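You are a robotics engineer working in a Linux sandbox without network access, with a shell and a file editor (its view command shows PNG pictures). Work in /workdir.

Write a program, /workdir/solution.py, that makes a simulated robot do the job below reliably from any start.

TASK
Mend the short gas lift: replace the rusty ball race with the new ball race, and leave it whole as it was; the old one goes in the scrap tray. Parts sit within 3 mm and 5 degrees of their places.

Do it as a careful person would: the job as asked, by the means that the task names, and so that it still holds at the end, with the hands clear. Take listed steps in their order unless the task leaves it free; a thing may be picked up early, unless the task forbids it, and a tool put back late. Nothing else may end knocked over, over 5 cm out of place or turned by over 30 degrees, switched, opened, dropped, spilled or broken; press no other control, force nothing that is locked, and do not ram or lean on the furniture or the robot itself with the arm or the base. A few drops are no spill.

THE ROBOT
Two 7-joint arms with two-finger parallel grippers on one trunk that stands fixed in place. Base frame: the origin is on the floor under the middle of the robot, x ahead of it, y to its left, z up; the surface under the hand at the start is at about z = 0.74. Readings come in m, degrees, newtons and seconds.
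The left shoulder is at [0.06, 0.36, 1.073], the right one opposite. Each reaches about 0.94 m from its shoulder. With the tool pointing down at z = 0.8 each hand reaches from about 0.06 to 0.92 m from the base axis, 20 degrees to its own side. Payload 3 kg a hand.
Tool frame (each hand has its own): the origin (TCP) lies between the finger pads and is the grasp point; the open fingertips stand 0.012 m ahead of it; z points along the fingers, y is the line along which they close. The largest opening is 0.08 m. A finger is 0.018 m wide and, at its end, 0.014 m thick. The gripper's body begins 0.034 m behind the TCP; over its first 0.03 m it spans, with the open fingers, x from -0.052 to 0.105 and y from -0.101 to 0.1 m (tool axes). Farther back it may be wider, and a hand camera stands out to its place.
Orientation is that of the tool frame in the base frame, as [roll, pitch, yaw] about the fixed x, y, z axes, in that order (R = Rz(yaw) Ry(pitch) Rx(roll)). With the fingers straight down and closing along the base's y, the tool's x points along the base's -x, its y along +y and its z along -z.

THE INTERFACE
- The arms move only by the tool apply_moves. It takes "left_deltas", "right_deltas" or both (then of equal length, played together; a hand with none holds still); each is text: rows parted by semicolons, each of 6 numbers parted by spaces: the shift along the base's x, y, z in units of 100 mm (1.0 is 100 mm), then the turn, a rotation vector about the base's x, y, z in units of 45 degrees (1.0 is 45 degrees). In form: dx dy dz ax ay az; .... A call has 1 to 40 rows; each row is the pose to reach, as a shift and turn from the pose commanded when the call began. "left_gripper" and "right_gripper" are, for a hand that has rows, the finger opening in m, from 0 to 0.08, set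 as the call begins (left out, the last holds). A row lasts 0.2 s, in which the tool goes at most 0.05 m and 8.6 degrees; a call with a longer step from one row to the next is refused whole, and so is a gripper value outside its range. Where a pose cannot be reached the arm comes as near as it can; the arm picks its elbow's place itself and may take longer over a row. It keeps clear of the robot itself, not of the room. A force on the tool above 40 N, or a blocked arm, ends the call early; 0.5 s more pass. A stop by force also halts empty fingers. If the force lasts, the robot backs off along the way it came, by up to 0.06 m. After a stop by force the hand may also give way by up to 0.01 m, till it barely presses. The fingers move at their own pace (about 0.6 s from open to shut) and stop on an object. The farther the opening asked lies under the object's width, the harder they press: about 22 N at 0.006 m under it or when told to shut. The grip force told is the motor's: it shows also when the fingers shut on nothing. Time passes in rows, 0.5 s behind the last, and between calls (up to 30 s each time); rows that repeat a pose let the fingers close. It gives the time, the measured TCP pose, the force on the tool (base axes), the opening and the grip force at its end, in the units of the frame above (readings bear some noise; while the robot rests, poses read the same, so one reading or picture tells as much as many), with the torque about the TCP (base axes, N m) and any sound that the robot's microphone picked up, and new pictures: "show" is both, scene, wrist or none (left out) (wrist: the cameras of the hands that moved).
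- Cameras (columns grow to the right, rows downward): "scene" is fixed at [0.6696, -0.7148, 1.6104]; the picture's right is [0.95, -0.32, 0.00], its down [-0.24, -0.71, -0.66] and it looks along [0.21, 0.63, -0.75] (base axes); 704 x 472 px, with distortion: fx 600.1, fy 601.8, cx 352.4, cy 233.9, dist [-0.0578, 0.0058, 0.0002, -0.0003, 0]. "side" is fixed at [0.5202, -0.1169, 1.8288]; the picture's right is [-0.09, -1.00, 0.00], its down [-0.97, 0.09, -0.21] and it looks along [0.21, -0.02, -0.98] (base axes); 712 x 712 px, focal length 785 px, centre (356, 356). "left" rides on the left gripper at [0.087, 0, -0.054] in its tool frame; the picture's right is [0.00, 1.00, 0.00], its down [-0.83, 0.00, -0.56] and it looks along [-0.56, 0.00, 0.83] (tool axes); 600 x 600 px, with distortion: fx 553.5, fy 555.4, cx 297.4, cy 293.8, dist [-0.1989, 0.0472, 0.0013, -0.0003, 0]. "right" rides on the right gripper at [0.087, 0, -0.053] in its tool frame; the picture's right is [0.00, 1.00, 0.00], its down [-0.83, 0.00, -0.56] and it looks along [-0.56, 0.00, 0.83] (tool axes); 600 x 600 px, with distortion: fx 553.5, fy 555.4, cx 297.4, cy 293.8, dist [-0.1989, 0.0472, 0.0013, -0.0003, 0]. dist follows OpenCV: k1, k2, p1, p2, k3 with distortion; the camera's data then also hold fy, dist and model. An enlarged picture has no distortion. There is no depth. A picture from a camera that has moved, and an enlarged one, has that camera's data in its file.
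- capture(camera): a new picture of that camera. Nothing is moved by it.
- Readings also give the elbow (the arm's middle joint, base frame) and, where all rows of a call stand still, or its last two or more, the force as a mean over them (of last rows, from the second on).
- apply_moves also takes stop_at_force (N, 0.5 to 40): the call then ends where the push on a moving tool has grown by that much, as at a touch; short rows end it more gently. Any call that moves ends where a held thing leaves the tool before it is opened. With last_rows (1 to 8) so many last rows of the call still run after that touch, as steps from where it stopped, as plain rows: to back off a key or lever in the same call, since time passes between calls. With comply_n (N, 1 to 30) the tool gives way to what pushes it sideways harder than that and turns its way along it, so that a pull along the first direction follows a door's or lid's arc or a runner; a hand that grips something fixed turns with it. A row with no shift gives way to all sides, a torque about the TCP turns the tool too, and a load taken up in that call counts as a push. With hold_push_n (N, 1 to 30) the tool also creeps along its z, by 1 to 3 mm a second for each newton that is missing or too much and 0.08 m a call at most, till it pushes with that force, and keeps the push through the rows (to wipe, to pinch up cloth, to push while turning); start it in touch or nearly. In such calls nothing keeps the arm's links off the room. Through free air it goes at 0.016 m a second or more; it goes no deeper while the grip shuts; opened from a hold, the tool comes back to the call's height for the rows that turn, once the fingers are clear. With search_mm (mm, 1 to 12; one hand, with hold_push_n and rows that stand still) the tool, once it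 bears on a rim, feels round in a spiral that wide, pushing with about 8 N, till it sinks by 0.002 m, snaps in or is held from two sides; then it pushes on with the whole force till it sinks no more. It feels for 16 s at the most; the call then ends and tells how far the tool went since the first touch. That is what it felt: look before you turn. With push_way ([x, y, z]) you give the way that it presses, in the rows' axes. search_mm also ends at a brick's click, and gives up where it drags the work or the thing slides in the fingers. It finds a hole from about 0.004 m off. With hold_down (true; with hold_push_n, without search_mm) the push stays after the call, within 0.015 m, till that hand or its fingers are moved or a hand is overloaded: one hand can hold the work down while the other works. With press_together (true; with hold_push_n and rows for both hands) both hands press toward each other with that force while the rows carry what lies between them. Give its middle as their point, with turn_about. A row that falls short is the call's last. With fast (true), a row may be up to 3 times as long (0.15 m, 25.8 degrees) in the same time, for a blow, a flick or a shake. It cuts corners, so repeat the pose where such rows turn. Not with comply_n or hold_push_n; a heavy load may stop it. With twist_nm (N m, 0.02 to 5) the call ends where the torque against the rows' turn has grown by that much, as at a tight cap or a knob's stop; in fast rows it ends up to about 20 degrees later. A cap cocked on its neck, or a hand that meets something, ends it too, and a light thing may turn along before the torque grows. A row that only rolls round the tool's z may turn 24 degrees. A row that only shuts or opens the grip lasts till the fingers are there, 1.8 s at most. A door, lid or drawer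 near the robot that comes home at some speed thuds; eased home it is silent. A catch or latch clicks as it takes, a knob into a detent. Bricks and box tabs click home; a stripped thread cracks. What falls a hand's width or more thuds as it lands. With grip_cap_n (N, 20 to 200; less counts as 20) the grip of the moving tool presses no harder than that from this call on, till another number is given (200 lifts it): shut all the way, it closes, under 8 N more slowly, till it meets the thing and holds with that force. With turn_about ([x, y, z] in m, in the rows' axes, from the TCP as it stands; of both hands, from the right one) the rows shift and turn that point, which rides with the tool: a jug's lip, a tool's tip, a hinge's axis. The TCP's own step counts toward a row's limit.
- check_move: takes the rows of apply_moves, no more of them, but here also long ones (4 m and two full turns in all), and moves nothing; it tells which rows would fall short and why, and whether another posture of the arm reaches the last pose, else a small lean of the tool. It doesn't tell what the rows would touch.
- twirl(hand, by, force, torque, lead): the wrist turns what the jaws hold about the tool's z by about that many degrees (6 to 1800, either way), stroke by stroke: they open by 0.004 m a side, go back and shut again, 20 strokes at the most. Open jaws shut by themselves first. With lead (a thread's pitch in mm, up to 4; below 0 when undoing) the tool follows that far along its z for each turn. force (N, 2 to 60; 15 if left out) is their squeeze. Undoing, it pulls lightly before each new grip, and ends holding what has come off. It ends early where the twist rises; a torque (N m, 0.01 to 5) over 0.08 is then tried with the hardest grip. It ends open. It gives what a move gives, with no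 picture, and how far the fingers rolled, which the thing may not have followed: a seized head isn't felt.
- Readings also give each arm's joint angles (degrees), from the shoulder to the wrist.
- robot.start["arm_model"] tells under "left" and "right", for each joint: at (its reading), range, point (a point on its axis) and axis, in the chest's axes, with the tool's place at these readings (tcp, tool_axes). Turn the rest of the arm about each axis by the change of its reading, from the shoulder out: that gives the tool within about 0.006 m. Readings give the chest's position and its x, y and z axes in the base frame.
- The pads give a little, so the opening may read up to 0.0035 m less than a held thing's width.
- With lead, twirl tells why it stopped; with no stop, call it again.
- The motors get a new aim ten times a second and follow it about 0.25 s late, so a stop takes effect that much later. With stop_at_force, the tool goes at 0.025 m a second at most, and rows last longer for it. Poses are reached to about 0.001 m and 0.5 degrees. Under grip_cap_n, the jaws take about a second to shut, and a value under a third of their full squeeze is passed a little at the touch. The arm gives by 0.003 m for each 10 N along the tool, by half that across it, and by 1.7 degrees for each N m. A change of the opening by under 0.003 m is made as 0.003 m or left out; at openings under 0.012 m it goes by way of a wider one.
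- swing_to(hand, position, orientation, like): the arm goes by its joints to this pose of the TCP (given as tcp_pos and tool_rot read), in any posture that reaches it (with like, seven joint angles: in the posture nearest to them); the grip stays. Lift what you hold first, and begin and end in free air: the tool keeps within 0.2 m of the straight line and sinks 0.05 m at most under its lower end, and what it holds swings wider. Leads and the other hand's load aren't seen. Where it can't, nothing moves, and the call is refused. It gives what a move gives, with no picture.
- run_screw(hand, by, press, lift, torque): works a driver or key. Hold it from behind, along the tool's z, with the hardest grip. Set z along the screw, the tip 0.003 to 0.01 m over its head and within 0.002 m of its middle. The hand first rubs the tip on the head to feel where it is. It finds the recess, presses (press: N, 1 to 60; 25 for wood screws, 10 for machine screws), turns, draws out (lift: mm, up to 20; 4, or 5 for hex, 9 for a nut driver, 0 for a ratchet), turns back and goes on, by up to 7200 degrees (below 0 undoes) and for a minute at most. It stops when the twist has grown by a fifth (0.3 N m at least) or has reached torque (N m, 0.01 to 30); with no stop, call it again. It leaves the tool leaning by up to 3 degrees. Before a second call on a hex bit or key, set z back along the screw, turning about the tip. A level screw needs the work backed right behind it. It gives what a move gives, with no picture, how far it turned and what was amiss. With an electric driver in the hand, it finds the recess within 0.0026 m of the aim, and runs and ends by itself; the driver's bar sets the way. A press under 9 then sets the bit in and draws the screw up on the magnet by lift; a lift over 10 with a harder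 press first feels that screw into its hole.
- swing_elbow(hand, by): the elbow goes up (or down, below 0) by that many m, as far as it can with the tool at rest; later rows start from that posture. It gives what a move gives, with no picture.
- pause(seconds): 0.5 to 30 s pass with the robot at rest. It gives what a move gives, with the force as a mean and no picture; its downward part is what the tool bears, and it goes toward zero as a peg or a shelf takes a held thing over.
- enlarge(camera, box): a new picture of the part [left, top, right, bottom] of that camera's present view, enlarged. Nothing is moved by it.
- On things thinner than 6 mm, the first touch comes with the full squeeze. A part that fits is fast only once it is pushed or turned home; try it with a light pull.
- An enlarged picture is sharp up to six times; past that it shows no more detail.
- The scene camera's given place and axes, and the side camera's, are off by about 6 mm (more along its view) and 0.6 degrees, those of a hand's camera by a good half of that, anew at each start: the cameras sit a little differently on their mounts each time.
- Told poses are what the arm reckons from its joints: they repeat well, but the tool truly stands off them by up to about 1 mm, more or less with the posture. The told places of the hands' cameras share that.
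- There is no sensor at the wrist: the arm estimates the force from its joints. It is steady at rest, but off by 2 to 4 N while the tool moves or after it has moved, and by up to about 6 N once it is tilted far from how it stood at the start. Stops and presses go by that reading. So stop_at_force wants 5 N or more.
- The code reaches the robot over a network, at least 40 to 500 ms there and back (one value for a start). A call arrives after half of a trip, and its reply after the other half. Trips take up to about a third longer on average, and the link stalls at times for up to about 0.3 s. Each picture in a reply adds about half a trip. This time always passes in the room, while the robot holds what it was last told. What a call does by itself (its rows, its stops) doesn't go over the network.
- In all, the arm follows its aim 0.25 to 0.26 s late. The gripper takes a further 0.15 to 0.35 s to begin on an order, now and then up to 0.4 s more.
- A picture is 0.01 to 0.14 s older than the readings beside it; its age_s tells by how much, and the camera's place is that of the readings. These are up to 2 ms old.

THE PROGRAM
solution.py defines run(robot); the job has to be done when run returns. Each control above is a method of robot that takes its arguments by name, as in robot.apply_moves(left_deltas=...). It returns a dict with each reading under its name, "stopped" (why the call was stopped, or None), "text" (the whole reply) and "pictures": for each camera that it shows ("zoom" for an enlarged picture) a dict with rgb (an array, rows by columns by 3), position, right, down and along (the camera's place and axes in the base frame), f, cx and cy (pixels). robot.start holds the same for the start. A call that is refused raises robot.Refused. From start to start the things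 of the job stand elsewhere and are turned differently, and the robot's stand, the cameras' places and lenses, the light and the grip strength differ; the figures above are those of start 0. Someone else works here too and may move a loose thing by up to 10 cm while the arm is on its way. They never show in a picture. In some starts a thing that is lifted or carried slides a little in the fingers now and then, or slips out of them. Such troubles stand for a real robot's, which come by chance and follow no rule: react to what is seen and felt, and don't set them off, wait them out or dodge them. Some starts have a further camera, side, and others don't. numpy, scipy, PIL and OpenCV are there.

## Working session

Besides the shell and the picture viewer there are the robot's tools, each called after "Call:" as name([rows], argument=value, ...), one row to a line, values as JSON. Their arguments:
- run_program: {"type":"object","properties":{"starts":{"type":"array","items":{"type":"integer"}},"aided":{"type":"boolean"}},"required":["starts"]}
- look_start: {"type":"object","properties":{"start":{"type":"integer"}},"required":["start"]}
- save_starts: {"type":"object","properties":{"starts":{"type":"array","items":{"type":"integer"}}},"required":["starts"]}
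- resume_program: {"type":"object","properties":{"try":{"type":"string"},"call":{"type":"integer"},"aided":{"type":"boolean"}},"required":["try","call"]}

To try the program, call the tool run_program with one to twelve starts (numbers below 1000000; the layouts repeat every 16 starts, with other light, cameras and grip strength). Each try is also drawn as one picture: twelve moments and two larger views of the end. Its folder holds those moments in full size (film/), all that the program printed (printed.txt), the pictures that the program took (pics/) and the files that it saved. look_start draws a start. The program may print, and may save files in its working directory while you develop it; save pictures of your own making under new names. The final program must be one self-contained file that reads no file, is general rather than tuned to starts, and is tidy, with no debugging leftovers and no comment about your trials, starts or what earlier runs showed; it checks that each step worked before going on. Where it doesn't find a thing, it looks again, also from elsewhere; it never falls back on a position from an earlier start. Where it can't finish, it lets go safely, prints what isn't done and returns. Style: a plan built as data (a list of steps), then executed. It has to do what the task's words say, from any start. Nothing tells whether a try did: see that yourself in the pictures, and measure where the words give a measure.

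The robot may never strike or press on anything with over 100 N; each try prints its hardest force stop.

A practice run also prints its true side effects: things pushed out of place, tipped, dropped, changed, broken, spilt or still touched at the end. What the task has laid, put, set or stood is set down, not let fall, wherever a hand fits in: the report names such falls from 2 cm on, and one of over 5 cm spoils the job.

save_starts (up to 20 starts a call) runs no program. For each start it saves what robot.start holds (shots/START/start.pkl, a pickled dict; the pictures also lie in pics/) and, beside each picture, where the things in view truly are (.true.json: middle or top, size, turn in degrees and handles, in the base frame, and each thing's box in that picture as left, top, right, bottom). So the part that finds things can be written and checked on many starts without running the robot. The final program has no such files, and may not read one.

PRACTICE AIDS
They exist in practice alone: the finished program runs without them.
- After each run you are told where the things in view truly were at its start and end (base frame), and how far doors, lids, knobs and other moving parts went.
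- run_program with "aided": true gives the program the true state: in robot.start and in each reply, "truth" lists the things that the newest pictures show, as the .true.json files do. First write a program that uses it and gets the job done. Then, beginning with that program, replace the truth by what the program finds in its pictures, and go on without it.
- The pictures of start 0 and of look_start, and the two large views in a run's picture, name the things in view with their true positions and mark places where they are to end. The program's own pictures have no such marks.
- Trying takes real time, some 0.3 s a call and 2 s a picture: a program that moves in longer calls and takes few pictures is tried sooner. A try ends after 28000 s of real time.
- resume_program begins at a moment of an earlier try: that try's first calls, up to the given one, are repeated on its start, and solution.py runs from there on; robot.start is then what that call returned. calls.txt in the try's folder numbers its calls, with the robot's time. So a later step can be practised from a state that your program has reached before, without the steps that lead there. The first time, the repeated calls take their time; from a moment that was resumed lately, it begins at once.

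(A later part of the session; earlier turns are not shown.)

```bash
cd /workdir && sed -n 900,1270p core.py
```

```text
    def nearest_lookouts(self, point):
        point = self.bench.lift if point is None else point
        return sorted(self.lookouts, key=lambda lookout: apart(lookout.pose + [0.12, 0, 0, 0, 0, 0], point))

    def watch(self, hand, part):
        """Look at a part that should be under the hand, and note where it really is; returns the picture."""
        view = hand.look(part.middle, 0.045 + 0.6 * part.neck)
        as_expected = (part.fit(view, part.middle, part.axis, shift) for shift in (0.005, (0.014, 0.014, 0.006)))
        otherwise = () if self.bench.on_rod(part) else self.resting_fits(part, view, part.middle, 0.016)
        sighting = part.best_of(view, chain(as_expected, otherwise), GOOD_MATCH)
        if not sighting:
            part.lost = True
            raise Setback("the part is not where it was")
        part.seen_at(sighting)
        return view

    def watch_tray(self, hand):
        for rise in (0.0, 0.12):
            hand.follow(raised(hand.pose, rise), pace=CARRYING)
            if self.bench.find_tray([hand.look()]):
                return
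        self.bench.tray = None

    def watch_load(self, hand):
        """Note how the part sits in the fingers, for it may have slid or swung there; returns the picture."""
        view = hand.look(hand.pose[:3] - 0.018 * UP, 0.04 + hand.load.neck / 2)
        for swing in (0, 30, -30, 60, -60):
            turn = hand.frame @ Rotation.from_euler("y", swing, degrees=True).as_matrix()
            sighting = hand.load.fit(view, hand.pose[:3] + turn @ hand.hold.middle, turn @ hand.hold.axis, 0.005)
            if sighting.match > GOOD_MATCH:
                hand.hold = Sighting((sighting.middle - hand.pose[:3]) @ hand.frame, sighting.axis @ hand.frame, sighting.match)
                break
        return view

    def resting_fits(self, part, view, spot, shift):
        """Good fits for the ways in which the part may rest on the line of sight through a spot: flat, lying, leaning."""
        others = [other.middle - view.eye for other in self.bench.parts.values() if other is not part and not other.lost]
        lying = [level(yaw) for yaw in range(0, 180, 30)]
        leaning = [unit(level(yaw) + UP) for yaw in range(0, 360, 45)]
        for axis in [UP, *lying, *leaning]:
            height = self.bench.table + 0.006 + part.shape.depth(axis)
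            middle = spot + (view.eye - spot) * (height - spot[2]) / (view.eye[2] - spot[2])
            sighting = part.fit(view, middle, axis, (shift, shift, 0.007))
            sight = unit(sighting.middle - view.eye)
            is_another = any(np.linalg.norm(np.cross(other, sight)) < 0.008 for other in others)
            if sighting.match > GOOD_MATCH and part.shape.shows_an_end(view, sighting) and not is_another:
                yield sighting

    def rod_fits(self, part, view):
        """Fits for a part that is on the rod: in its seat, or caught higher up."""
        for height in np.arange(part.seat + 0.003, part.seat + 0.045, 0.01):
            yield part.fit(view, self.bench.lift + height * UP, UP, (0.004, 0.004, 0.005))

    def suspects(self, part, lookout, view):
        """Scores and spots in a lookout's picture that have new edges and the part's colour, the likeliest first."""
        bench = self.bench
        known = view.silhouette(COLUMN, bench.lift + COLUMN.height / 2 * UP, UP)
        for other in bench.parts.values():
            if other is not part and not other.lost:
                known |= view.silhouette(other.shape, other.middle, other.axis)
        edges = (view.roughness() > SHARP) & ~ndimage.binary_dilation(known, iterations=5)
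        size = max(part.shape.radius, part.shape.height / 3)
        height = bench.table + size / 2
        fresh, old, tint = (cv2.GaussianBlur(view.overhead(image, height), (0, 0), 0.7 * size / CELL)
                            for image in (edges & ~lookout.known_edges, edges, view.likeness(COLOURS[part.colour])))
        score = (0.85 * fresh + 0.15 * old * ~bench.foreign) * (0.15 + tint) * size / 0.013
        while score.max() > 0:
            spot = np.r_[GRID.reshape(-1, 2)[score.argmax()], height]
            yield score.max(), spot
            score *= apart(GRID, spot) > 2 * size

    def search(self, part):
        """Look for a lost part from one lookout after another, first for clear signs of it and then for faint ones."""
        self.hands[0].read(self.robot.pause(seconds=2))
        by_the_rod = part.middle is not None and apart(part.middle, self.bench.lift) < 0.04
        for least, most in ((0.12, 3), (0.03, 6)):
            for number, lookout in enumerate(self.nearest_lookouts(part.middle)):
                hand, view, sighting = lookout.hand, self.visit(lookout), None
                if by_the_rod and number < 3:
                    closer = hand.look(self.bench.lift + (part.seat + 0.015) * UP, 0.035 + part.neck)
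                    sighting = part.best_of(closer, self.rod_fits(part, closer), CLEAR_MATCH)
                for score, spot in islice(self.suspects(part, lookout, view), most):
                    if not sighting and score > least:
                        closer = hand.look(spot, 0.035 + 1.5 * part.neck)
                        fits = self.resting_fits(part, closer, spot, 0.012 + part.neck / 3)
                        sighting = part.best_of(closer, fits, CLEAR_MATCH)
                if sighting:
                    part.seen_at(sighting)
                    return
        raise Stuck("the part is nowhere to be seen")

    def search_tray(self):
        if not any(self.bench.find_tray([self.visit(lookout)]) for lookout in self.nearest_lookouts(self.bench.tray)):
            raise Stuck("the scrap tray is nowhere to be seen")

    # -- taking and putting

    def low_things(self, part, view):
        """Pins, edges and the like round a part that lies on the bench, as obstacles for the fingertips."""
        ground = part.middle[2] - part.shape.depth(part.axis)
        steps = np.arange(-0.04, 0.04, 0.0015)
        grid = np.stack(np.meshgrid(steps, steps), -1) + part.middle[:2]
        own = ndimage.binary_dilation(view.silhouette(part.shape, part.middle, part.axis), iterations=14)
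        labels, _ = ndimage.label((view.roughness() > 0.6 * SHARP) & ~own)
        marked = view.overhead((labels > 0) & (np.bincount(labels.ravel())[labels] > 40), ground + 0.003, grid) > 0.5
        return [Obstacle(grid[marked], 0.0, ground + 0.007, sure=False)] if marked.any() else []

    def approach(self, part, place):
        """Hover over the best grasp till a look from there confirms it; returns hand, grasp and hold, if there is any."""
        bench, clutter, looked = self.bench, [], None
        for _ in range(6):
            on_rod = bench.on_rod(part)
            opening = 2 * part.shape.radius + (0.018 if on_rod or part.neck else 0.011)
            choice = bench.plan(part, place, opening, clutter)
            if not choice:
                return None
            hand, grasp, _ = choice
            hover = raised(grasp, max(0.04, (bench.table + ROD_HEIGHT + 0.03 - grasp[2]) * on_rod))
            if looked is hand and alike(hand.pose, hover):
                return choice
            with part.trying(hand, grasp):
                self.travel(hand, hover, opening)
            view, looked = self.watch(hand, part), hand
            if bench.on_rod(part):
                bench.refine_lift(part)
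            else:
                clutter = clutter or self.low_things(part, view)
        raise Setback("the part does not keep still")

    def drag(self, part):
        """Draw a part that cannot be grasped where it lies toward open ground, under the closed fingertips."""
        hand, pose = self.bench.pressing_pose(part)
        self.travel(hand, raised(pose, 0.05), 0.0)
        self.watch(hand, part)
        hand, pose = self.bench.pressing_pose(part)
        shift = self.bench.drag_shift(hand, part, pose)
        self.travel(hand, raised(pose, 0.05), 0.0)
        hand.follow(raised(pose, -0.008), pace=GENTLE, touch=6)
        pressed = raised(hand.pose, -0.003)
        hand.follow(pressed, pressed + shift, pace=GENTLE, touch=20)
        part.middle, part.shunned = part.middle + (hand.pose - pose)[:3] * [1, 1, 0], []
        hand.nudge(0.055)
        self.watch(hand, part)

    def take(self, part, place):
        """Pick a part up, in a way that suits the place it is to go to; returns the hand."""
        bench, width = self.bench, 2 * part.shape.radius
        on_rod = bench.on_rod(part)
        choice = self.approach(part, place) if on_rod or len(part.shunned) < 3 else None
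        if not choice:
            if on_rod:
                raise Stuck("no hand can get at the part")
            self.drag(part)
            raise Setback("the part lay where it could not be grasped")
        hand, grasp, hold = choice
        with part.trying(hand, grasp):
            if hand.follow(np.r_[grasp[:2], hand.pose[2], grasp[3:]], grasp, pace=GENTLE, touch=7):
                hand.follow(raised(hand.pose, 0.0005))
                short = hand.pose[2] - grasp[2]
                over_middle = (hand.pose[:3] + fingertip(hand.pose) - part.middle)[2]
                if short > 0.003 and (on_rod or over_middle > 0.0012):
                    raise Setback("a finger met something")
                hold.middle -= short * UP @ hand.frame
            hand.grip(0)
            if not width - 0.0045 < hand.opening < width + 0.0025:
                raise Setback("the fingers did not close on the part")
        hand.load, hand.hold, part.lost, part.shunned = part, hold, True, []
        rise = bench.clear_of_rod(part) - part.middle[2] if on_rod else 0.035
        hand.follow(raised(hand.pose, rise), pace=(0.002, 0.002) if on_rod and part.shape is CAP else (0.008, 0.008))
        return hand

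    def thread(self, hand, pose):
        """Lower the held part over the rod, giving way sideways; tells whether it got on and near its seat."""
        engaged = ROD_HEIGHT - hand.load.seat + hand.load.shape.height / 2
        aim, near = raised(pose, -0.003), pose[2] + min(engaged - 0.0045, 0.012)
        hand.follow(np.r_[pose[:2], hand.pose[2], pose[3:]], aim, pace=GENTLE, touch=10)
        for _ in range(3):
            if hand.pose[2] < near:
                break
            pushed_to = hand.pose[:2]
            hand.follow(np.r_[2 * pushed_to - aim[:2], hand.pose[2], aim[3:]], pace=GENTLE, touch=10)
            aim[:2] = pushed_to
            hand.follow(aim, pace=(0.002, 0.002), touch=10)
        return hand.pose[2] < near

    def put(self, hand, place):
        """Set the held part down at the place or, if the hand cannot do that, in its bay; then look at it."""
        bench, part = self.bench, hand.load
        self.watch_load(hand)
        looked = False
        for turn in range(10):
            cost, pose = bench.release(hand, part, hand.hold, place)
            if not np.isfinite(cost):
                if place == "bay":
                    bench.give_up(part, part.bays)
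                place, looked = "bay", False
                continue
            rise = {"rod": bench.clear_of_rod(part) - bench.table - part.seat, "tray": 0.08, "bay": 0.035}[place]
            hover = raised(pose, rise)
            if not (looked and alike(hand.pose, hover)):
                self.travel(hand, hover)
                view, looked = self.watch_load(hand), True
                if place == "rod" and not part.neck and abs(pose[4]) < 30:
                    tip = locate(view, ROD_TIP, bench.lift + ROD_HEIGHT * UP, UP, (0.003, 0.003, 0.001))
                    bench.lift[:2] = tip.middle[:2] if tip.match > GOOD_MATCH else bench.lift[:2]
                if place == "tray":
                    self.watch_tray(hand)
                continue
            if place == "rod":
                down = self.thread(hand, pose)
                if not down and turn > 2:
                    place = "bay"
            else:
                doubt = 0.005 + 0.001 * turn
                touched = hand.follow(hover, raised(pose, -doubt - 0.002), pace=GENTLE, touch=6)
                down = touched and hand.pose[2] < pose[2] + doubt
                if not down and place == "bay":
                    bench.give_up(part, [pose[:3]])
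            if down:
                break
            hand.follow(np.r_[hand.pose[:2], hover[2], hand.pose[3:]], pace=CARRYING)
            looked = False
        else:
            raise Setback("the part would not go down")
        self.let_go(hand, place)

    def let_go(self, hand, place):
        bench, part, hand.load = self.bench, hand.load, None
        axis = hand.frame @ hand.hold.axis
        part.seen_at(Sighting(hand.pose[:3] + hand.frame @ hand.hold.middle, UP if axis[2] > 0.9 else axis, 0.0))
        hand.grip(2 * part.shape.radius + 0.012)
        rise = {"rod": max(bench.table + ROD_HEIGHT + 0.03 - hand.pose[2], 0.04), "tray": 0.08, "bay": 0.04}[place]
        hand.follow(raised(hand.pose, rise), pace=CARRYING)
        self.watch(hand, part)
        if place == "tray":
            self.watch_tray(hand)

    # -- the steps

    def survey(self):
        """Look over the whole bench from the lookouts, and set each camera right on the way."""
        bench, views = self.bench, []
        for lookout in self.lookouts:
            view = self.visit(lookout)
            shift = lookout.hand.camera_shift
            if lookout.hand.camera_match < 0.7:
                lookout.hand.calibrate()
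            view.eye += lookout.hand.frame @ (lookout.hand.camera_shift - shift)
            lookout.known_edges = ndimage.binary_dilation(view.roughness() > 0.7 * SHARP, iterations=2)
            views.append(view)
        bench.find_lift(views)
        if bench.lift is None:
            for lookout in self.lookouts:
                lookout.pose += [-0.04, 0.03, 0.04, 0, 0, 0]
            raise Setback("the lift is not in sight")
        bench.map_table(views)
        bench.find_tray(views)
        bench.find_new_race(views)
        bench.choose_bays(bench.parts["tube"])

    def bring(self, name, place):
        """Get a part to its place: "rod", "tray", or "bay" for a free spot on the table."""
        bench, part = self.bench, self.bench.parts[name]
        for _ in range(4):
            for hand in self.hands:
                hand.straighten()
            hand = next((hand for hand in self.hands if hand.load is part), None)
            if not hand:
                if place == "tray" and bench.tray is None:
                    self.search_tray()
                if part.lost:
                    self.search(part)
                if bench.is_at(part, place):
                    return
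                bench.choose_bays(part)
                hand = self.take(part, place)
            self.put(hand, place)
        if not bench.is_at(part, place):
            raise Setback("the part is not in its place")

    def clicked(self):
        """Whether the cap has snapped on since it last came off."""
        sounds = " ".join(self.sounds)
        return sounds.rfind("snap") > sounds.rfind("pop")

    def press(self, name):
        """Push the cap home with the closed fingertips, harder and harder till it clicks."""
        bench, part = self.bench, self.bench.parts[name]
        self.bring(name, "rod")
        if self.clicked():
            return
        hand, pose = bench.pressing_pose(part)
        self.travel(hand, raised(pose, 0.025))
        hand.grip(0)
        hand.follow(raised(pose, -0.004), pace=GENTLE, touch=10)
        pushed = 0.0
        while not self.clicked() and pushed < 0.035:
            step = 0.003 if hand.force[2] < 32 else 0.01
            hand.nudge(-step)
            pushed += step
            if hand.stopped:
                break
        hand.nudge(pushed + 0.03)
        hand.grip(0.04)
        self.watch(hand, part)
        if not (self.clicked() and bench.is_at(part, "rod")):
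            raise Setback("the cap did not click home")

    def recheck(self, name, place):
        """Look afresh for a part that was placed earlier, and bring it back if it has been moved."""
        self.bench.parts[name].lost = True
        if place == "tray":
            self.search_tray()
        self.bring(name, place)

    def withdraw(self):
        """Set down whatever is still held, and take both hands away."""
        for hand in self.hands:
            if hand.load:
                self.put(hand, "bay")
            if not alike(hand.pose, hand.rest):
                hand.follow(*self.bench.way(hand, hand.rest))

    def perform(self, action, *arguments):
        """Do one step, starting it over after each setback."""
        for attempt in range(ATTEMPTS):
            try:
                if attempt:
                    self.back_off()
                return action(self, *arguments)
            except (Setback, self.robot.Refused) as setback:
                reason = setback
        raise Stuck(reason)


PLAN = [
    ("look over the bench", Job.survey),
    ("pull the cap off", Job.bring, "cap", "bay"),
    ("take the top washer off", Job.bring, "top washer", "bay"),
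    ("take the outer tube off", Job.bring, "tube", "bay"),
    ("take the upper washer off", Job.bring, "upper washer", "bay"),
    ("put the rusty race in the scrap tray", Job.bring, "rusty race", "tray"),
    ("fit the new race", Job.bring, "new race", "rod"),
    ("fit the upper washer", Job.bring, "upper washer", "rod"),
    ("fit the outer tube", Job.bring, "tube", "rod"),
    ("fit the top washer", Job.bring, "top washer", "rod"),
    ("set the cap on the rod", Job.bring, "cap", "rod"),
    ("press the cap home", Job.press, "cap"),
    ("see that the rusty race is still in the tray", Job.recheck, "rusty race", "tray"),
]


def run(robot):
    job = Job(robot)
    for number, (words, *step) in enumerate(PLAN):
        try:
            job.perform(*step)
        except Stuck as reason:
            print(f"Could not {words}: {reason}.")
            print("Not done:", "; ".join(later[0] for later in PLAN[number:]))
            break
    else:
        print("The gas lift is whole again with the new race; the rusty one is in the scrap tray.")
    try:
        job.perform(Job.withdraw)
    except Stuck as reason:
        print(f"Could not take the hands away: {reason}.")
```

```bash
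cd /workdir && cat harness.py fuzz.py lg.sh build.sh && ls runs | tail -30
```

```text
# ================= dev harness =================
import pickle, time, traceback, sys
np.set_printoptions(suppress=True, linewidth=220, precision=4)
_log=open('log.txt','w'); _T=[0.0]; _truth=[[]]; _views=[]; _job=[None]
def log(*a): print('%6.1f'%_T[0],*a,file=_log,flush=True)
def note(*a): log(*a); print('%6.1f'%_T[0],*a)
def _near(m):
    c=[o for o in _truth[0] if 'centre' in o and o['name']!='scrap tray']
    if not c: return ''
    o=min(c,key=lambda o:np.linalg.norm(np.array(o['centre'])-m)); return 'TRUE %s err %s tilt %s'%(o['name'],((m-o['centre'])*1000).round(1),o.get('tilt'))
class Proxy:
    def __init__(s,r): s.r=r; s.start=r.start; s.Refused=r.Refused
    def __getattr__(s,k):
        f=getattr(s.r,k)
        def g(**kw):
            try: r=f(**kw)
            except s.Refused as e: note('REFUSED',k,str(e)[:200]); raise
            if 't' in r: _T[0]=r['t']
            if r.get('pictures') and 'truth' in r: _truth[0]=r['truth']
            if k=='apply_moves':
                sd='left' if 'left_deltas' in kw else 'right'; n=kw[sd+'_deltas'].count(';')+1
                log(' ',sd[0],'n',n,'g',kw.get(sd+'_gripper'),'f',kw.get('stop_at_force'),np.array(r[sd+'_tcp_pos']),np.array(r[sd+'_tool_rot']).round(0),'F',r[sd+'_contact_force'],'w',r[sd+'_grip_width'],'q',np.array(r[sd+'_joint angles']).round().astype(int),(r['stopped'] or '')[:90],r.get('heard',''),[v for q,v in r.items() if q.startswith('hardest')] or '')
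            return r
        return g
def _wrap(cls,name,before=None,after=None):
    f=getattr(cls,name)
    def g(*a,**k):
        if before: before(*a,**k)
        t=time.process_time(); r=f(*a,**k)
        if after: after(r,time.process_time()-t,*a,**k)
        return r
    setattr(cls,name,g)
def _name(p): return next(k for k,v in _job[0].bench.parts.items() if v is p)
def _look(r,dt,h,*a):
    r.id=len(_views); _views.append(dict(jpg=cv2.imencode('.png',r.rgb.astype(np.uint8))[1],eye=r.eye.copy(),axes=r.axes,focal=r.focal,centre=r.centre,dist=r.dist,white=r.white,truth=_truth[0],pose=h.pose,side=h.side,t=_T[0],fits=[]))
_wrap(Hand,'look',after=_look)
_locate=locate
def locate(view,shape,middle,axis,shift,lean=0.0):
    t=time.process_time(); s=_locate(view,shape,middle,axis,shift,lean); nm=next(k for k in('WASHER','RACE','CAP','TUBE','ROD_TIP') if globals()[k] is shape)
    ins=view.silhouette(shape,s.middle,s.axis); col=np.median(view.colours()[ins],0).round(2) if ins.any() else None
    _views[view.id]['fits'].append((nm,middle,axis,s.middle,s.axis,s.match))
    log('    fit v%d'%view.id,nm,s.middle,s.axis.round(2),'m %.2f'%s.match,'d',((s.middle-middle)*1000).round(1),'col',col,_near(s.middle) if s.match>0.35 and nm!='ROD_TIP' else '','%.1fs'%(time.process_time()-t)); return s
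_wrap(Hand,'calibrate',after=lambda r,dt,h:log('calib',h.side,h.camera_shift*1000,h.camera_match,h.white))
_wrap(Bench,'plan',after=lambda r,dt,b,p,pl,*a:log('  plan',_name(p),pl,r and r[0].side,r and r[1],'%.1fs'%dt))
_wrap(Job,'drag',before=lambda j,p:note('DRAG',_name(p),p.middle,p.axis.round(2)),after=lambda r,dt,j,p:note('dragged',p.middle,p.axis.round(2)))
_wrap(Bench,'find_tray',after=lambda r,dt,b,v:log('  tray',r,b.tray,[(o.get('centre',o.get('top')),o.get('yaw')) for o in _truth[0] if o['name']=='scrap tray'],'%.1fs'%dt))
_wrap(Bench,'find_new_race',after=lambda r,dt,b,v:log('  lift',b.lift,'race',b.parts['new race'].middle))
_wrap(Job,'take',before=lambda j,p,pl:log('TAKE',_name(p),pl,p.middle,p.axis))
_wrap(Job,'put',before=lambda j,h,pl:log('PUT',_name(h.load),pl,'bay',h.load.bays[0]))
_wrap(Job,'thread',after=lambda r,dt,j,h,p:log('  thread',r,((h.pose-p)[:3]*1000).round(1),h.force))
_wrap(Job,'search',before=lambda j,p:log('SEARCH',_name(p),p.middle),after=lambda r,dt,j,p:note('found',_name(p),p.middle,p.axis.round(2),'%.0fs'%dt))
_wrap(Job,'perform',before=lambda j,a,*b:(_job.__setitem__(0,j),log('==== STEP',a.__name__,b)))
_sus=Job.suspects
def _suspects(j,p,l,v):
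    for sc,sp in _sus(j,p,l,v): log('   suspect v%d'%v.id,'%.3f'%sc,sp); yield sc,sp
Job.suspects=_suspects
def _init(s,*a): Exception.__init__(s,*a); note(type(s).__name__.upper(),*a)
Setback.__init__=_init; Stuck.__init__=_init
_run=run
def run(robot):
    import os; log('cwd',os.getcwd(),robot.start['left_tcp_pos'])
    try: _run(Proxy(robot))
    except Exception: note(traceback.format_exc()[-1500:])
    finally: pickle.dump(_views,open('views.pkl','wb')); note('end cpu %.0f'%time.process_time())

# ================= dev only: deliberate drops to exercise recovery =================
import os
_n=int(os.getcwd().split('start')[-1]); _rng=np.random.default_rng(_n)
# (part, place, mode, offset from the lift, tilt, height of the lowest point)
_kinds={0:[('cap','bay','at',(.13,.02),60,.03),('upper washer','bay','at',(.10,-.099),0,.015),('tube','rod','at',(.10,.10),50,.02)],
        1:[('top washer','bay','at',(.03,.0),10,.03),('tube','bay','at',(.12,-.03),50,.02),('cap','rod','at',(.04,.10),70,.06)],
        2:[('top washer','bay','at',(.058,-.02),0,.02),('rusty race','tray','at',(.10,-.15),20,.04),('cap','rod','at',(.035,.02),50,.05)],
        3:[('cap','bay','flip',(.03,.12),75,.05),('tube','rod','at',(.02,.11),45,.02),('top washer','rod','at',(.12,-.232),0,.015)],
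        4:[('tube','bay','at',(.15,-.05),50,.02),('new race','rod','at',(.0,-.03),15,.03),('top washer','rod','over')],
        5:[('cap','bay','at',(.17,-.04),70,.04),('upper washer','bay','near'),('new race','rod','at',(.098,-.135),0,.03)]}
_todo=list(_kinds[_n%6])
_putplace=[None]
_wrap(Job,'put',before=lambda j,h,pl:_putplace.__setitem__(0,pl))
_travel=Job.travel
def _drop_travel(j,hand,goal,opening=None):
    t=next((t for t in _todo if hand.load and t[0]==_name(hand.load) and t[1]==_putplace[0]),None)
    if not t: return _travel(j,hand,goal,opening)
    _todo.remove(t); mode=t[2]; b=j.bench; part=hand.load
    if len(t)>3:
        spot=b.lift+[*t[3],0]+_rng.normal(size=3)*[.002,.002,0]
        for tilt in (t[4],t[4]-10,t[4]-20,t[4]+20,t[4]+35):
            poses=b.orientations(hand,spot,[tilt,-tilt]); T=frames(poses)
            poses[:,:3]+=(part.shape.depth(T@hand.hold.axis)+t[5])[:,None]*UP-T@hand.hold.middle
            c=b.rate(hand,poses,2*part.shape.radius+.012,b.obstacles(part),.04)+_rng.uniform(0,6,len(poses))
            if np.isfinite(c.min()): break
        else: note('NO DROP POSE',t); return _travel(j,hand,goal,opening)
        at=poses[c.argmin()]; _travel(j,hand,at)
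    else:
        _,line,_=b.way(hand,goal); d=apart(line,b.lift)
        want={'over':_rng.uniform(0,.008),'near':_rng.uniform(.015,.04),'high':_rng.uniform(.04,.06)}[mode]
        k=np.abs(d-want).argmin(); at=line[k].copy()
        at[:2]=b.lift[:2]+unit(line[d.argmax(),:2]-b.lift[:2])*want; at[2]=max(at[2],line[d.argmin(),2])
        hand.follow(line[0],line[:k+1] if k else line[0],at,pace=CARRYING)
        at[4]+=_rng.uniform(-6,6); at[5]+=_rng.uniform(-4,4); hand.follow(at)
    note('DROP',t,(at[:3]-b.lift).round(3),at[3:].round())
    hand.load=None; hand.grip(2*part.shape.radius+0.014); hand.nudge(0.06); hand.load=part; hand.grip(0)
Job.travel=_drop_travel
#!/bin/sh
# lg.sh run t0 t1 : compact log slice
awk -v a=$2 -v b=$3 '$1>=a && $1<=b' runs/$1/log.txt | sed -e 's/ q \[[^]]*\]//' -e 's/  */ /g' -e 's/\[ /[/g' -e 's/ \]/]/g' -e 's/g None //' -e 's/f None //' -e 's/stopped in row/STOP/' -e 's/: the force on the tool changed by as much.*/ touch/' | cut -c1-${4:-170}
#!/bin/sh
cat core.py harness.py "$@" > solution.py && python3 -c "import ast;ast.parse(open('solution.py').read())"
011_start108
011_start109
011_start110
011_start111
011_start112
011_start113
012_start114
012_start115
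012_start116
012_start117
012_start118
012_start119
012_start120
012_start121
012_start122
012_start123
012_start124
012_start125
013_start114
013_start118
013_start120
013_start121
013_start123
013_start125
013_start126
013_start127
013_start128
013_start129
013_start130
013_start131
```

```bash
cd /workdir && grep -n -i -E "fuzz|setback|stop" runs/013_start125/log.txt | head -30 | cut -c1-250; echo; grep -n -i -E "fuzz|setback" runs/013_start131/log.txt | head -30 | cut -c1-250; echo; grep -n -i -E "fuzz|setback" runs/013_start126/log.txt | head -30 | cut -c1-250
```

```text
32:  62.9   r n 10 g None f None [ 0.8253 -0.0264  0.8277] [179. -70.  45.] F [-0.3, -1.0, -0.8] w 0.0209 q [  -2   94   44   34 -126  -21 -114] stopped in row 10 (right hand): the arm was blocked; the commanded pose is now the measure  
33:  62.9 SETBACK the arm did not get where it was sent
36:  64.7   r n 40 g None f None [ 0.8285 -0.0294  0.8306] [178. -70.  46.] F [0.0, -0.7, -0.9] w 0.0209 q [  -2   94   42   33 -123  -21 -115] stopped in row 2 (right hand): the arm was blocked (forearm on something outside); the com  
37:  64.7 SETBACK the arm did not get where it was sent
40:  66.6   r n 40 g None f None [ 0.8323 -0.0338  0.8325] [176. -70.  48.] F [-0.3, -1.4, -1.6] w 0.0209 q [  -2   94   42   33 -120  -21 -118] stopped in row 2 (right hand): the arm was blocked (forearm on something outside); the com  
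41:  66.6 SETBACK the arm did not get where it was sent
44:  68.4   r n 40 g None f None [ 0.8347 -0.0355  0.8342] [175. -71.  48.] F [-0.6, -0.9, -1.2] w 0.0209 q [  -2   94   43   34 -120  -21 -119] stopped in row 2 (right hand): the arm was blocked (forearm on something outside); the com  
45:  68.4 SETBACK the arm did not get where it was sent
48:  70.2   r n 40 g None f None [ 0.8379 -0.0379  0.8356] [173. -71.  50.] F [0.0, -1.3, 0.0] w 0.0209 q [  -2   94   43   33 -120  -20 -120] stopped in row 2 (right hand): the arm was blocked (forearm on something outside); the com  
49:  70.2 SETBACK the arm did not get where it was sent
52:  71.8   r n 40 g None f None [ 0.8405 -0.0417  0.8385] [172. -71.  51.] F [-0.4, -0.6, -0.8] w 0.0209 q [  -3   93   42   34 -116  -20 -123] stopped in row 2 (right hand): the arm was blocked (forearm on something outside); the com  
53:  71.8 SETBACK the arm did not get where it was sent
56:  73.6   r n 40 g None f None [ 0.8447 -0.0463  0.8417] [170. -72.  52.] F [0.3, -1.2, -0.2] w 0.0209 q [  -3   93   40   34 -113  -20 -126] stopped in row 2 (right hand): the arm was blocked (forearm on something outside); the com  
57:  73.6 SETBACK the arm did not get where it was sent
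60:  75.4   r n 40 g None f None [ 0.8475 -0.0497  0.843 ] [168. -72.  53.] F [-0.5, -2.0, 0.6] w 0.0209 q [  -3   93   40   34 -112  -20 -127] stopped in row 2 (right hand): the arm was blocked; the commanded pose is now the measured  ['31 N']
61:  75.4 SETBACK the arm did not get where it was sent
64:  77.2   r n 40 g None f None [ 0.8496 -0.0524  0.8439] [166. -72.  55.] F [1.8, 0.7, 0.2] w 0.0209 q [  -3   93   41   34 -112  -20 -128] stopped in row 2 (right hand): the arm was blocked (forearm on something outside); the com  ['31 N']
65:  77.2 SETBACK the arm did not get where it was sent
68:  78.9   r n 40 g None f None [ 0.8517 -0.0535  0.8441] [165. -72.  56.] F [0.0, -1.2, 0.0] w 0.0209 q [  -3   94   42   34 -112  -20 -129] stopped in row 2 (right hand): the arm was blocked; the commanded pose is now the measured  ['31 N']
69:  78.9 SETBACK the arm did not get where it was sent
72:  80.5   r n 40 g None f None [ 0.8523 -0.0546  0.8442] [165. -72.  56.] F [1.6, -2.1, 0.5] w 0.0209 q [  -4   94   43   34 -113  -19 -130] stopped in row 2 (right hand): the arm was blocked; the commanded pose is now the measured  ['31 N']
73:  80.5 SETBACK the arm did not get where it was sent
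76:  82.3   r n 40 g None f None [ 0.8543 -0.0578  0.8453] [164. -72.  57.] F [1.9, -0.1, -0.2] w 0.0209 q [  -4   94   43   34 -112  -19 -130] stopped in row 2 (right hand): the arm was blocked; the commanded pose is now the measured  ['31 N']
77:  82.3 SETBACK the arm did not get where it was sent
82:  84.0   r n 40 g None f None [ 0.8556 -0.0597  0.8463] [163. -72.  57.] F [1.4, -2.2, -0.7] w 0.0209 q [  -4   94   43   35 -110  -19 -132] stopped in row 2 (right hand): the arm was blocked (forearm on something outside); the com  ['31 N']
83:  84.0 SETBACK the arm did not get where it was sent
86:  85.8   r n 40 g None f None [ 0.8576 -0.0627  0.846 ] [161. -72.  59.] F [1.3, 0.1, -1.4] w 0.0209 q [  -4   94   43   34 -111  -19 -133] stopped in row 2 (right hand): the arm was blocked; the commanded pose is now the measured  ['31 N']
87:  85.8 SETBACK the arm did not get where it was sent
90:  87.7   r n 40 g None f None [ 0.8625 -0.0702  0.8497] [158. -72.  61.] F [1.1, -2.1, -2.5] w 0.0209 q [  -5   94   45   36 -109  -19 -137] stopped in row 2 (right hand): the arm was blocked (forearm on something outside); the com  ['31 N']
91:  87.7 SETBACK the arm did not get where it was sent

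33:  63.3 SETBACK the arm did not get where it was sent
37:  64.9 SETBACK the arm did not get where it was sent
41:  66.5 SETBACK the arm did not get where it was sent
45:  68.1 SETBACK the arm did not get where it was sent
112: 183.2 SETBACK the part slipped out of the fingers
166: 254.8 SETBACK the part slipped out of the fingers

36:  65.4 SETBACK the part slipped out of the fingers
122: 202.2 SETBACK the part slipped out of the fingers
268: 425.3 SETBACK the part slipped out of the fingers
298: 473.6 SETBACK the arm did not get where it was sent
306: 478.9 SETBACK the arm did not get where it was sent
314: 484.4 SETBACK the arm did not get where it was sent
322: 489.7 SETBACK the arm did not get where it was sent
371: 542.7 SETBACK the part is not where it was
471: 686.2 SETBACK the part is not where it was
571: 795.7 SETBACK the arm did not get where it was sent
579: 801.0 SETBACK the arm did not get where it was sent
587: 806.0 SETBACK the arm did not get where it was sent
595: 811.5 SETBACK the arm did not get where it was sent
603: 816.9 SETBACK the arm did not get where it was sent
```

```bash
cd /workdir && sed -n 1,36p runs/013_start125/log.txt | cut -c1-230; echo ....; sed -n 284,312p runs/013_start126/log.txt | cut -c1-260
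```

```text
   0.0 cwd /workdir/runs/013_start125 [0.4619, 0.2471, 1.1827]
   0.0 ==== STEP survey ()
   2.7   r n 10 g None f None [ 0.4502 -0.3795  1.1501] [ 180.    0. -180.] F [1.2, 0.1, 1.1] w 0.08 q [  6 -31  -8 137  -4  74   1]   
   4.9   l n 8 g 0.08 f None [0.5698 0.1    1.0994] [-180.    0.  180.] F [0.6, 0.6, -1.6] w 0.08 q [ 10   3  17 110  -1  66  28]   
   6.7   l n 1 g 0.04 f None [0.5696 0.1005 1.0996] [-180.    0.  180.] F [0.7, 0.0, -1.6] w 0.04 q [ 10   3  17 111  -1  66  28]   
   6.7 calib left [ 0.3521 -1.8166  0.7342] 0.8482698721819621 [-0.0134 -0.0236  5.0574]
   9.8   l n 7 g 0.08 f None [0.7106 0.2    1.1003] [-180.  -15.  180.] F [1.3, -1.4, -1.1] w 0.08 q [ 5 35 12 63 -3 98 16]   
  12.5   l n 8 g 0.08 f None [0.5698 0.3498 1.1001] [ 180.    0. -180.] F [1.1, -1.0, -1.2] w 0.08 q [ -6  -8   6 123   1  64   0]   
  15.5   l n 10 g 0.08 f None [0.5698 0.6005 1.0996] [ 180.    0. -180.] F [0.7, -0.5, -0.8] w 0.08 q [-17   2  -8 112   0  66 -25]   
  18.5   l n 10 g None f None [0.4495 0.3794 1.1503] [ 180.    0. -180.] F [0.9, 0.2, -0.7] w 0.08 q [ -8 -31   4 137   2  74  -5]   
  21.5   r n 11 g 0.08 f None [ 0.5704 -0.0996  1.1003] [ 180.    0. -180.] F [-0.7, -0.7, 0.2] w 0.08 q [ 17   3  10 110  -1  66  28]   
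  23.2   r n 1 g 0.04 f None [ 0.5703 -0.0998  1.1002] [ 180.    0. -180.] F [-0.6, -0.7, 0.2] w 0.04 q [ 17   3  10 110  -1  66  28]   
  23.2 calib right [-1.1613  0.5114  1.5648] 0.8788552510130067 [-0.0098 -0.0325  4.9862]
  26.2   r n 7 g 0.08 f None [ 0.7101 -0.2008  1.0994] [-180.  -15. -180.] F [0.4, 0.0, 1.0] w 0.08 q [10 34  5 64  1 97 14]   
  28.7   r n 8 g 0.08 f None [ 0.569  -0.3497  1.1002] [ 180.   -0. -180.] F [0.0, 0.1, 1.3] w 0.08 q [  2  -8   0 123   0  65   1]   
  31.7   r n 10 g 0.08 f None [ 0.5706 -0.6002  1.0999] [-180.    0. -180.] F [1.5, 0.6, 0.6] w 0.08 q [-11   2 -15 112   0  66 -26]   
  31.7   tray True [ 0.7255  0.2257 90.042 ] [([0.725, 0.225, 0.744], -90.0)] 1.0s
  31.7   lift [0.664 0.026 0.74 ] race [ 0.752 -0.096  0.752]
  31.7 ==== STEP bring ('cap', 'bay')
  31.7 TAKE cap bay [0.664  0.026  0.9205] [0. 0. 1.]
  31.7   plan cap bay right [0.664  0.026  0.9267 0.     0.     0.    ] 0.1s
  40.9   r n 21 g 0.039999999999999994 f None [0.6639 0.0263 0.9665] [-180.   -0. -180.] F [1.2, 0.3, 0.9] w 0.04 q [25 36 10 82 -6 62 36]   
  40.9     fit v10 CAP [0.6652 0.0252 0.9205] [0. 0. 1.] m 0.68 d [ 1.2 -0.8 -0. ] col [ 0.84 -0.12 -1.04] TRUE retaining cap err [0.2 0.2 0.5] tilt 0 0.4s
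  40.9   plan cap bay right [0.6652 0.0252 0.9267 0.     0.     0.    ] 0.1s
  44.6   r n 11 g None f 7 [0.6648 0.0255 0.9271] [-180.    0. -180.] F [0.1, 1.0, 0.9] w 0.04 q [25 39  9 84 -7 58 36]   
  46.0   r n 1 g 0.0 f None [0.6647 0.025  0.9273] [-180.    0.  180.] F [-1.0, -2.3, 1.9] w 0.0214 q [26 39  9 84 -7 58 37]   
  47.1   r n 2 g None f None [0.6647 0.025  0.9273] [-180.    0.  180.] F [-1.0, -2.4, 1.8] w 0.0214 q [26 39  9 84 -7 58 37]   
  50.6   r n 14 g None f None [0.6654 0.0259 0.9534] [-180.    0.  180.] F [0.2, -0.1, 1.0] w 0.0214 q [25 37  9 83 -6 61 36]  pop 
  50.6 PUT cap bay bay [ 0.688 -0.276  0.74 ]
  50.6     fit v11 CAP [0.6658 0.0258 0.9467] [0. 0. 1.] m 0.58 d [ 0.4 -0.1 -0.5] col [ 0.74 -0.08 -0.98] TRUE retaining cap err [ 0.8 -0.2  0.7] tilt 0 0.4s
  60.1   r n 40 g None f None [ 0.8113 -0.0207  0.9107] [180. -63.  24.] F [0.8, -0.8, 0.4] w 0.0209 q [  11   54   15   68 -155    5  -37]   
  62.9   r n 10 g None f None [ 0.8253 -0.0264  0.8277] [179. -70.  45.] F [-0.3, -1.0, -0.8] w 0.0209 q [  -2   94   44   34 -126  -21 -114] stopped in row 10 (right hand): the arm was blocked; the commanded pose is now the measu
  62.9 SETBACK the arm did not get where it was sent
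  62.9 PUT cap bay bay [ 0.688 -0.276  0.74 ]
  62.9     fit v12 CAP [ 0.8298 -0.0201  0.8252] [-0.67 -0.66  0.34] m 0.62 d [0.2 2.  0.3] col [ 0.83 -0.1  -0.89] TRUE retaining cap err [-0.2  0.9  0.2] tilt 70 0.4s
  64.7   r n 40 g None f None [ 0.8285 -0.0294  0.8306] [178. -70.  46.] F [0.0, -0.7, -0.9] w 0.0209 q [  -2   94   42   33 -123  -21 -115] stopped in row 2 (right hand): the arm was blocked (forearm on something outside); the co
....
 449.2     fit v57 TUBE [0.7201 0.0821 0.7649] [-1.    0.02  0.01] m 0.62 d [ 1.4 -0.7 -0.5] col [ 0.05 -0.07 -1.39] TRUE outer tube err [ 3.1  0.1 -0.1] tilt 90 0.8s
 449.2   plan tube rod left [  0.7651   0.081    0.7645 -16.4077  10.       0.    ] 0.2s
 453.9   l n 12 g None f 7 [0.7651 0.0815 0.7644] [-180.   10.  164.] F [0.6, -2.8, -0.3] w 0.068 q [  6  60  20  78 -28  37  20]   
 455.7   l n 1 g 0.0 f None [0.765  0.0815 0.7645] [-180.   10.  164.] F [0.1, -3.1, -0.9] w 0.0493 q [  6  60  20  78 -28  37  20]   
 456.9   l n 2 g None f None [0.7651 0.0815 0.7646] [-180.   10.  164.] F [0.1, -3.0, -0.7] w 0.0493 q [  6  60  20  78 -28  37  20]   
 458.7   l n 5 g None f None [0.7653 0.0816 0.7992] [-180.   10.  164.] F [-2.2, -2.3, -5.7] w 0.0493 q [  6  56  21  80 -28  39  20]   
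 458.7 PUT tube rod bay [ 0.784  -0.052   0.7402]
 458.7     fit v58 TUBE [0.7219 0.0909 0.7946] [-0.99  0.13  0.  ] m 0.16 d [-0.3 -3.5 -5. ] col [ 0.03 -0.02 -2.47]  0.9s
 458.7     fit v58 TUBE [0.7237 0.0898 0.8178] [-0.63  0.39  0.68] m 0.15 d [-4.5 -2.8 -4.2] col [ 0.03 -0.03 -0.72]  0.8s
 458.7     fit v58 TUBE [0.7307 0.094  0.7832] [-0.97  0.19 -0.15] m 0.13 d [3.  1.3 6.1] col [ 0.03 -0.02 -2.46]  0.7s
 458.7     fit v58 TUBE [0.7394 0.0883 0.8334] [-0.47  0.14  0.87] m 0.04 d [-4.7  0.4 -5. ] col [ 0.04 -0.03 -0.79]  0.8s
 458.7     fit v58 TUBE [0.7369 0.0906 0.7662] [-0.06  0.37 -0.93] m 0.14 d [-6.5  2.5  5.7] col [ 0.04 -0.03 -1.2 ]  0.6s
 471.7   l n 40 g None f None [ 0.6742 -0.0151  0.9628] [-180.  -70.  -12.] F [-1.9, -2.8, -0.3] w 0.0493 q [  16   28   18  110 -138   36  -37]   
 473.6   l n 5 g None f None [ 0.6673 -0.0241  0.9638] [-178.  -77.  -26.] F [-3.6, -3.0, -2.7] w 0.0493 q [   0   31   35  112 -163   39  -29]   
 473.6 SETBACK the arm did not get where it was sent
 473.6 PUT tube rod bay [ 0.784  -0.052   0.7402]
 473.6     fit v59 TUBE [ 0.6743 -0.0236  1.0078] [0.13 0.07 0.99] m 0.27 d [ 5.3  1.6 -1. ] col [ 0.02  0.   -2.26]  0.9s
 473.6     fit v59 TUBE [ 0.6508 -0.0113  1.007 ] [-0.58  0.08  0.81] m 0.15 d [2.5 4.6 3.2] col [ 0.02  0.   -0.7 ]  0.8s
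 473.6     fit v59 TUBE [ 0.6861 -0.0368  1.0014] [ 0.21 -0.    0.98] m 0.17 d [-3.2 -2.5 -0.3] col [ 0.01  0.01 -2.53]  0.7s
 473.6     fit v59 TUBE [ 0.6324 -0.0087  0.9836] [-0.77  0.34  0.54] m 0.01 d [-0.3  0.1 -4.4] col [ 0.02  0.01 -0.7 ]  0.8s
 473.6     fit v59 TUBE [ 0.6972 -0.0418  0.9869] [ 0.73 -0.66  0.14] m 0.17 d [-6.5 -1.3  2.4] col [ 0.02  0.01 -1.04]  0.6s
 478.9   l n 4 g None f None [ 0.6674 -0.0241  0.9636] [-178.  -77.  -26.] F [-3.5, -3.0, -2.5] w 0.0493 q [   0   31   35  112 -163   39  -29]   
 478.9 SETBACK the arm did not get where it was sent
 478.9 PUT tube rod bay [ 0.784  -0.052   0.7402]
 478.9     fit v60 TUBE [ 0.6756 -0.0246  1.0089] [0.12 0.08 0.99] m 0.28 d [6.4 0.6 0.4] col [ 0.02  0.   -2.52]  0.9s
 478.9     fit v60 TUBE [ 0.651  -0.0114  1.0069] [-0.59  0.08  0.81] m 0.06 d [2.6 4.5 3.3] col [ 0.02  0.   -0.67]  0.8s
 478.9     fit v60 TUBE [ 0.6876 -0.0362  1.0009] [0.21 0.04 0.98] m 0.13 d [-1.8 -1.9 -0.5] col [ 0.01  0.01 -2.63]  0.7s
 478.9     fit v60 TUBE [ 0.6325 -0.0087  0.9834] [-0.77  0.34  0.54] m 0.01 d [-0.2  0.1 -4.4] col [ 0.02  0.01 -0.67]  0.8s
 478.9     fit v60 TUBE [ 0.6976 -0.0417  0.988 ] [ 0.74 -0.66  0.14] m 0.16 d [-6.2 -1.1  3.7] col [ 0.02  0.01 -1.02]  0.7s
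```

```bash
cd /workdir && grep -h -E "arm was blocked|could not|out of reach|fell short" runs/0{09,10,11,12,13}_*/log.txt | sed -e 's/.*\] \(stopped.*\)/\1/' | sed -e 's/row [0-9]*//' | sort | uniq -c | sort -rn | head -20; for d in runs/0{09,10,11,12,13}_*; do n=$(grep -c "did not get where" $d/log.txt); [ $n -gt 0 ] && echo $d $n; done
```

```text
     10 stopped in  (right hand): the arm was blocked; the commanded pose is now the measured  ['31 N']
      6 stopped in  (right hand): the arm was blocked (forearm on something outside); the com  ['31 N']
      6 stopped in  (right hand): the arm was blocked (forearm on something outside); the com  
      1 stopped in  (right hand): the arm was blocked; the commanded pose is now the measure  
runs/009_start0 2
runs/011_start103 1
runs/011_start105 1
runs/011_start107 1
runs/011_start109 1
runs/011_start111 1
runs/011_start113 10
runs/012_start114 3
runs/012_start119 1
runs/012_start120 2
runs/012_start125 1
runs/013_start123 1
runs/013_start125 26
runs/013_start126 10
runs/013_start129 1
runs/013_start131 4
```

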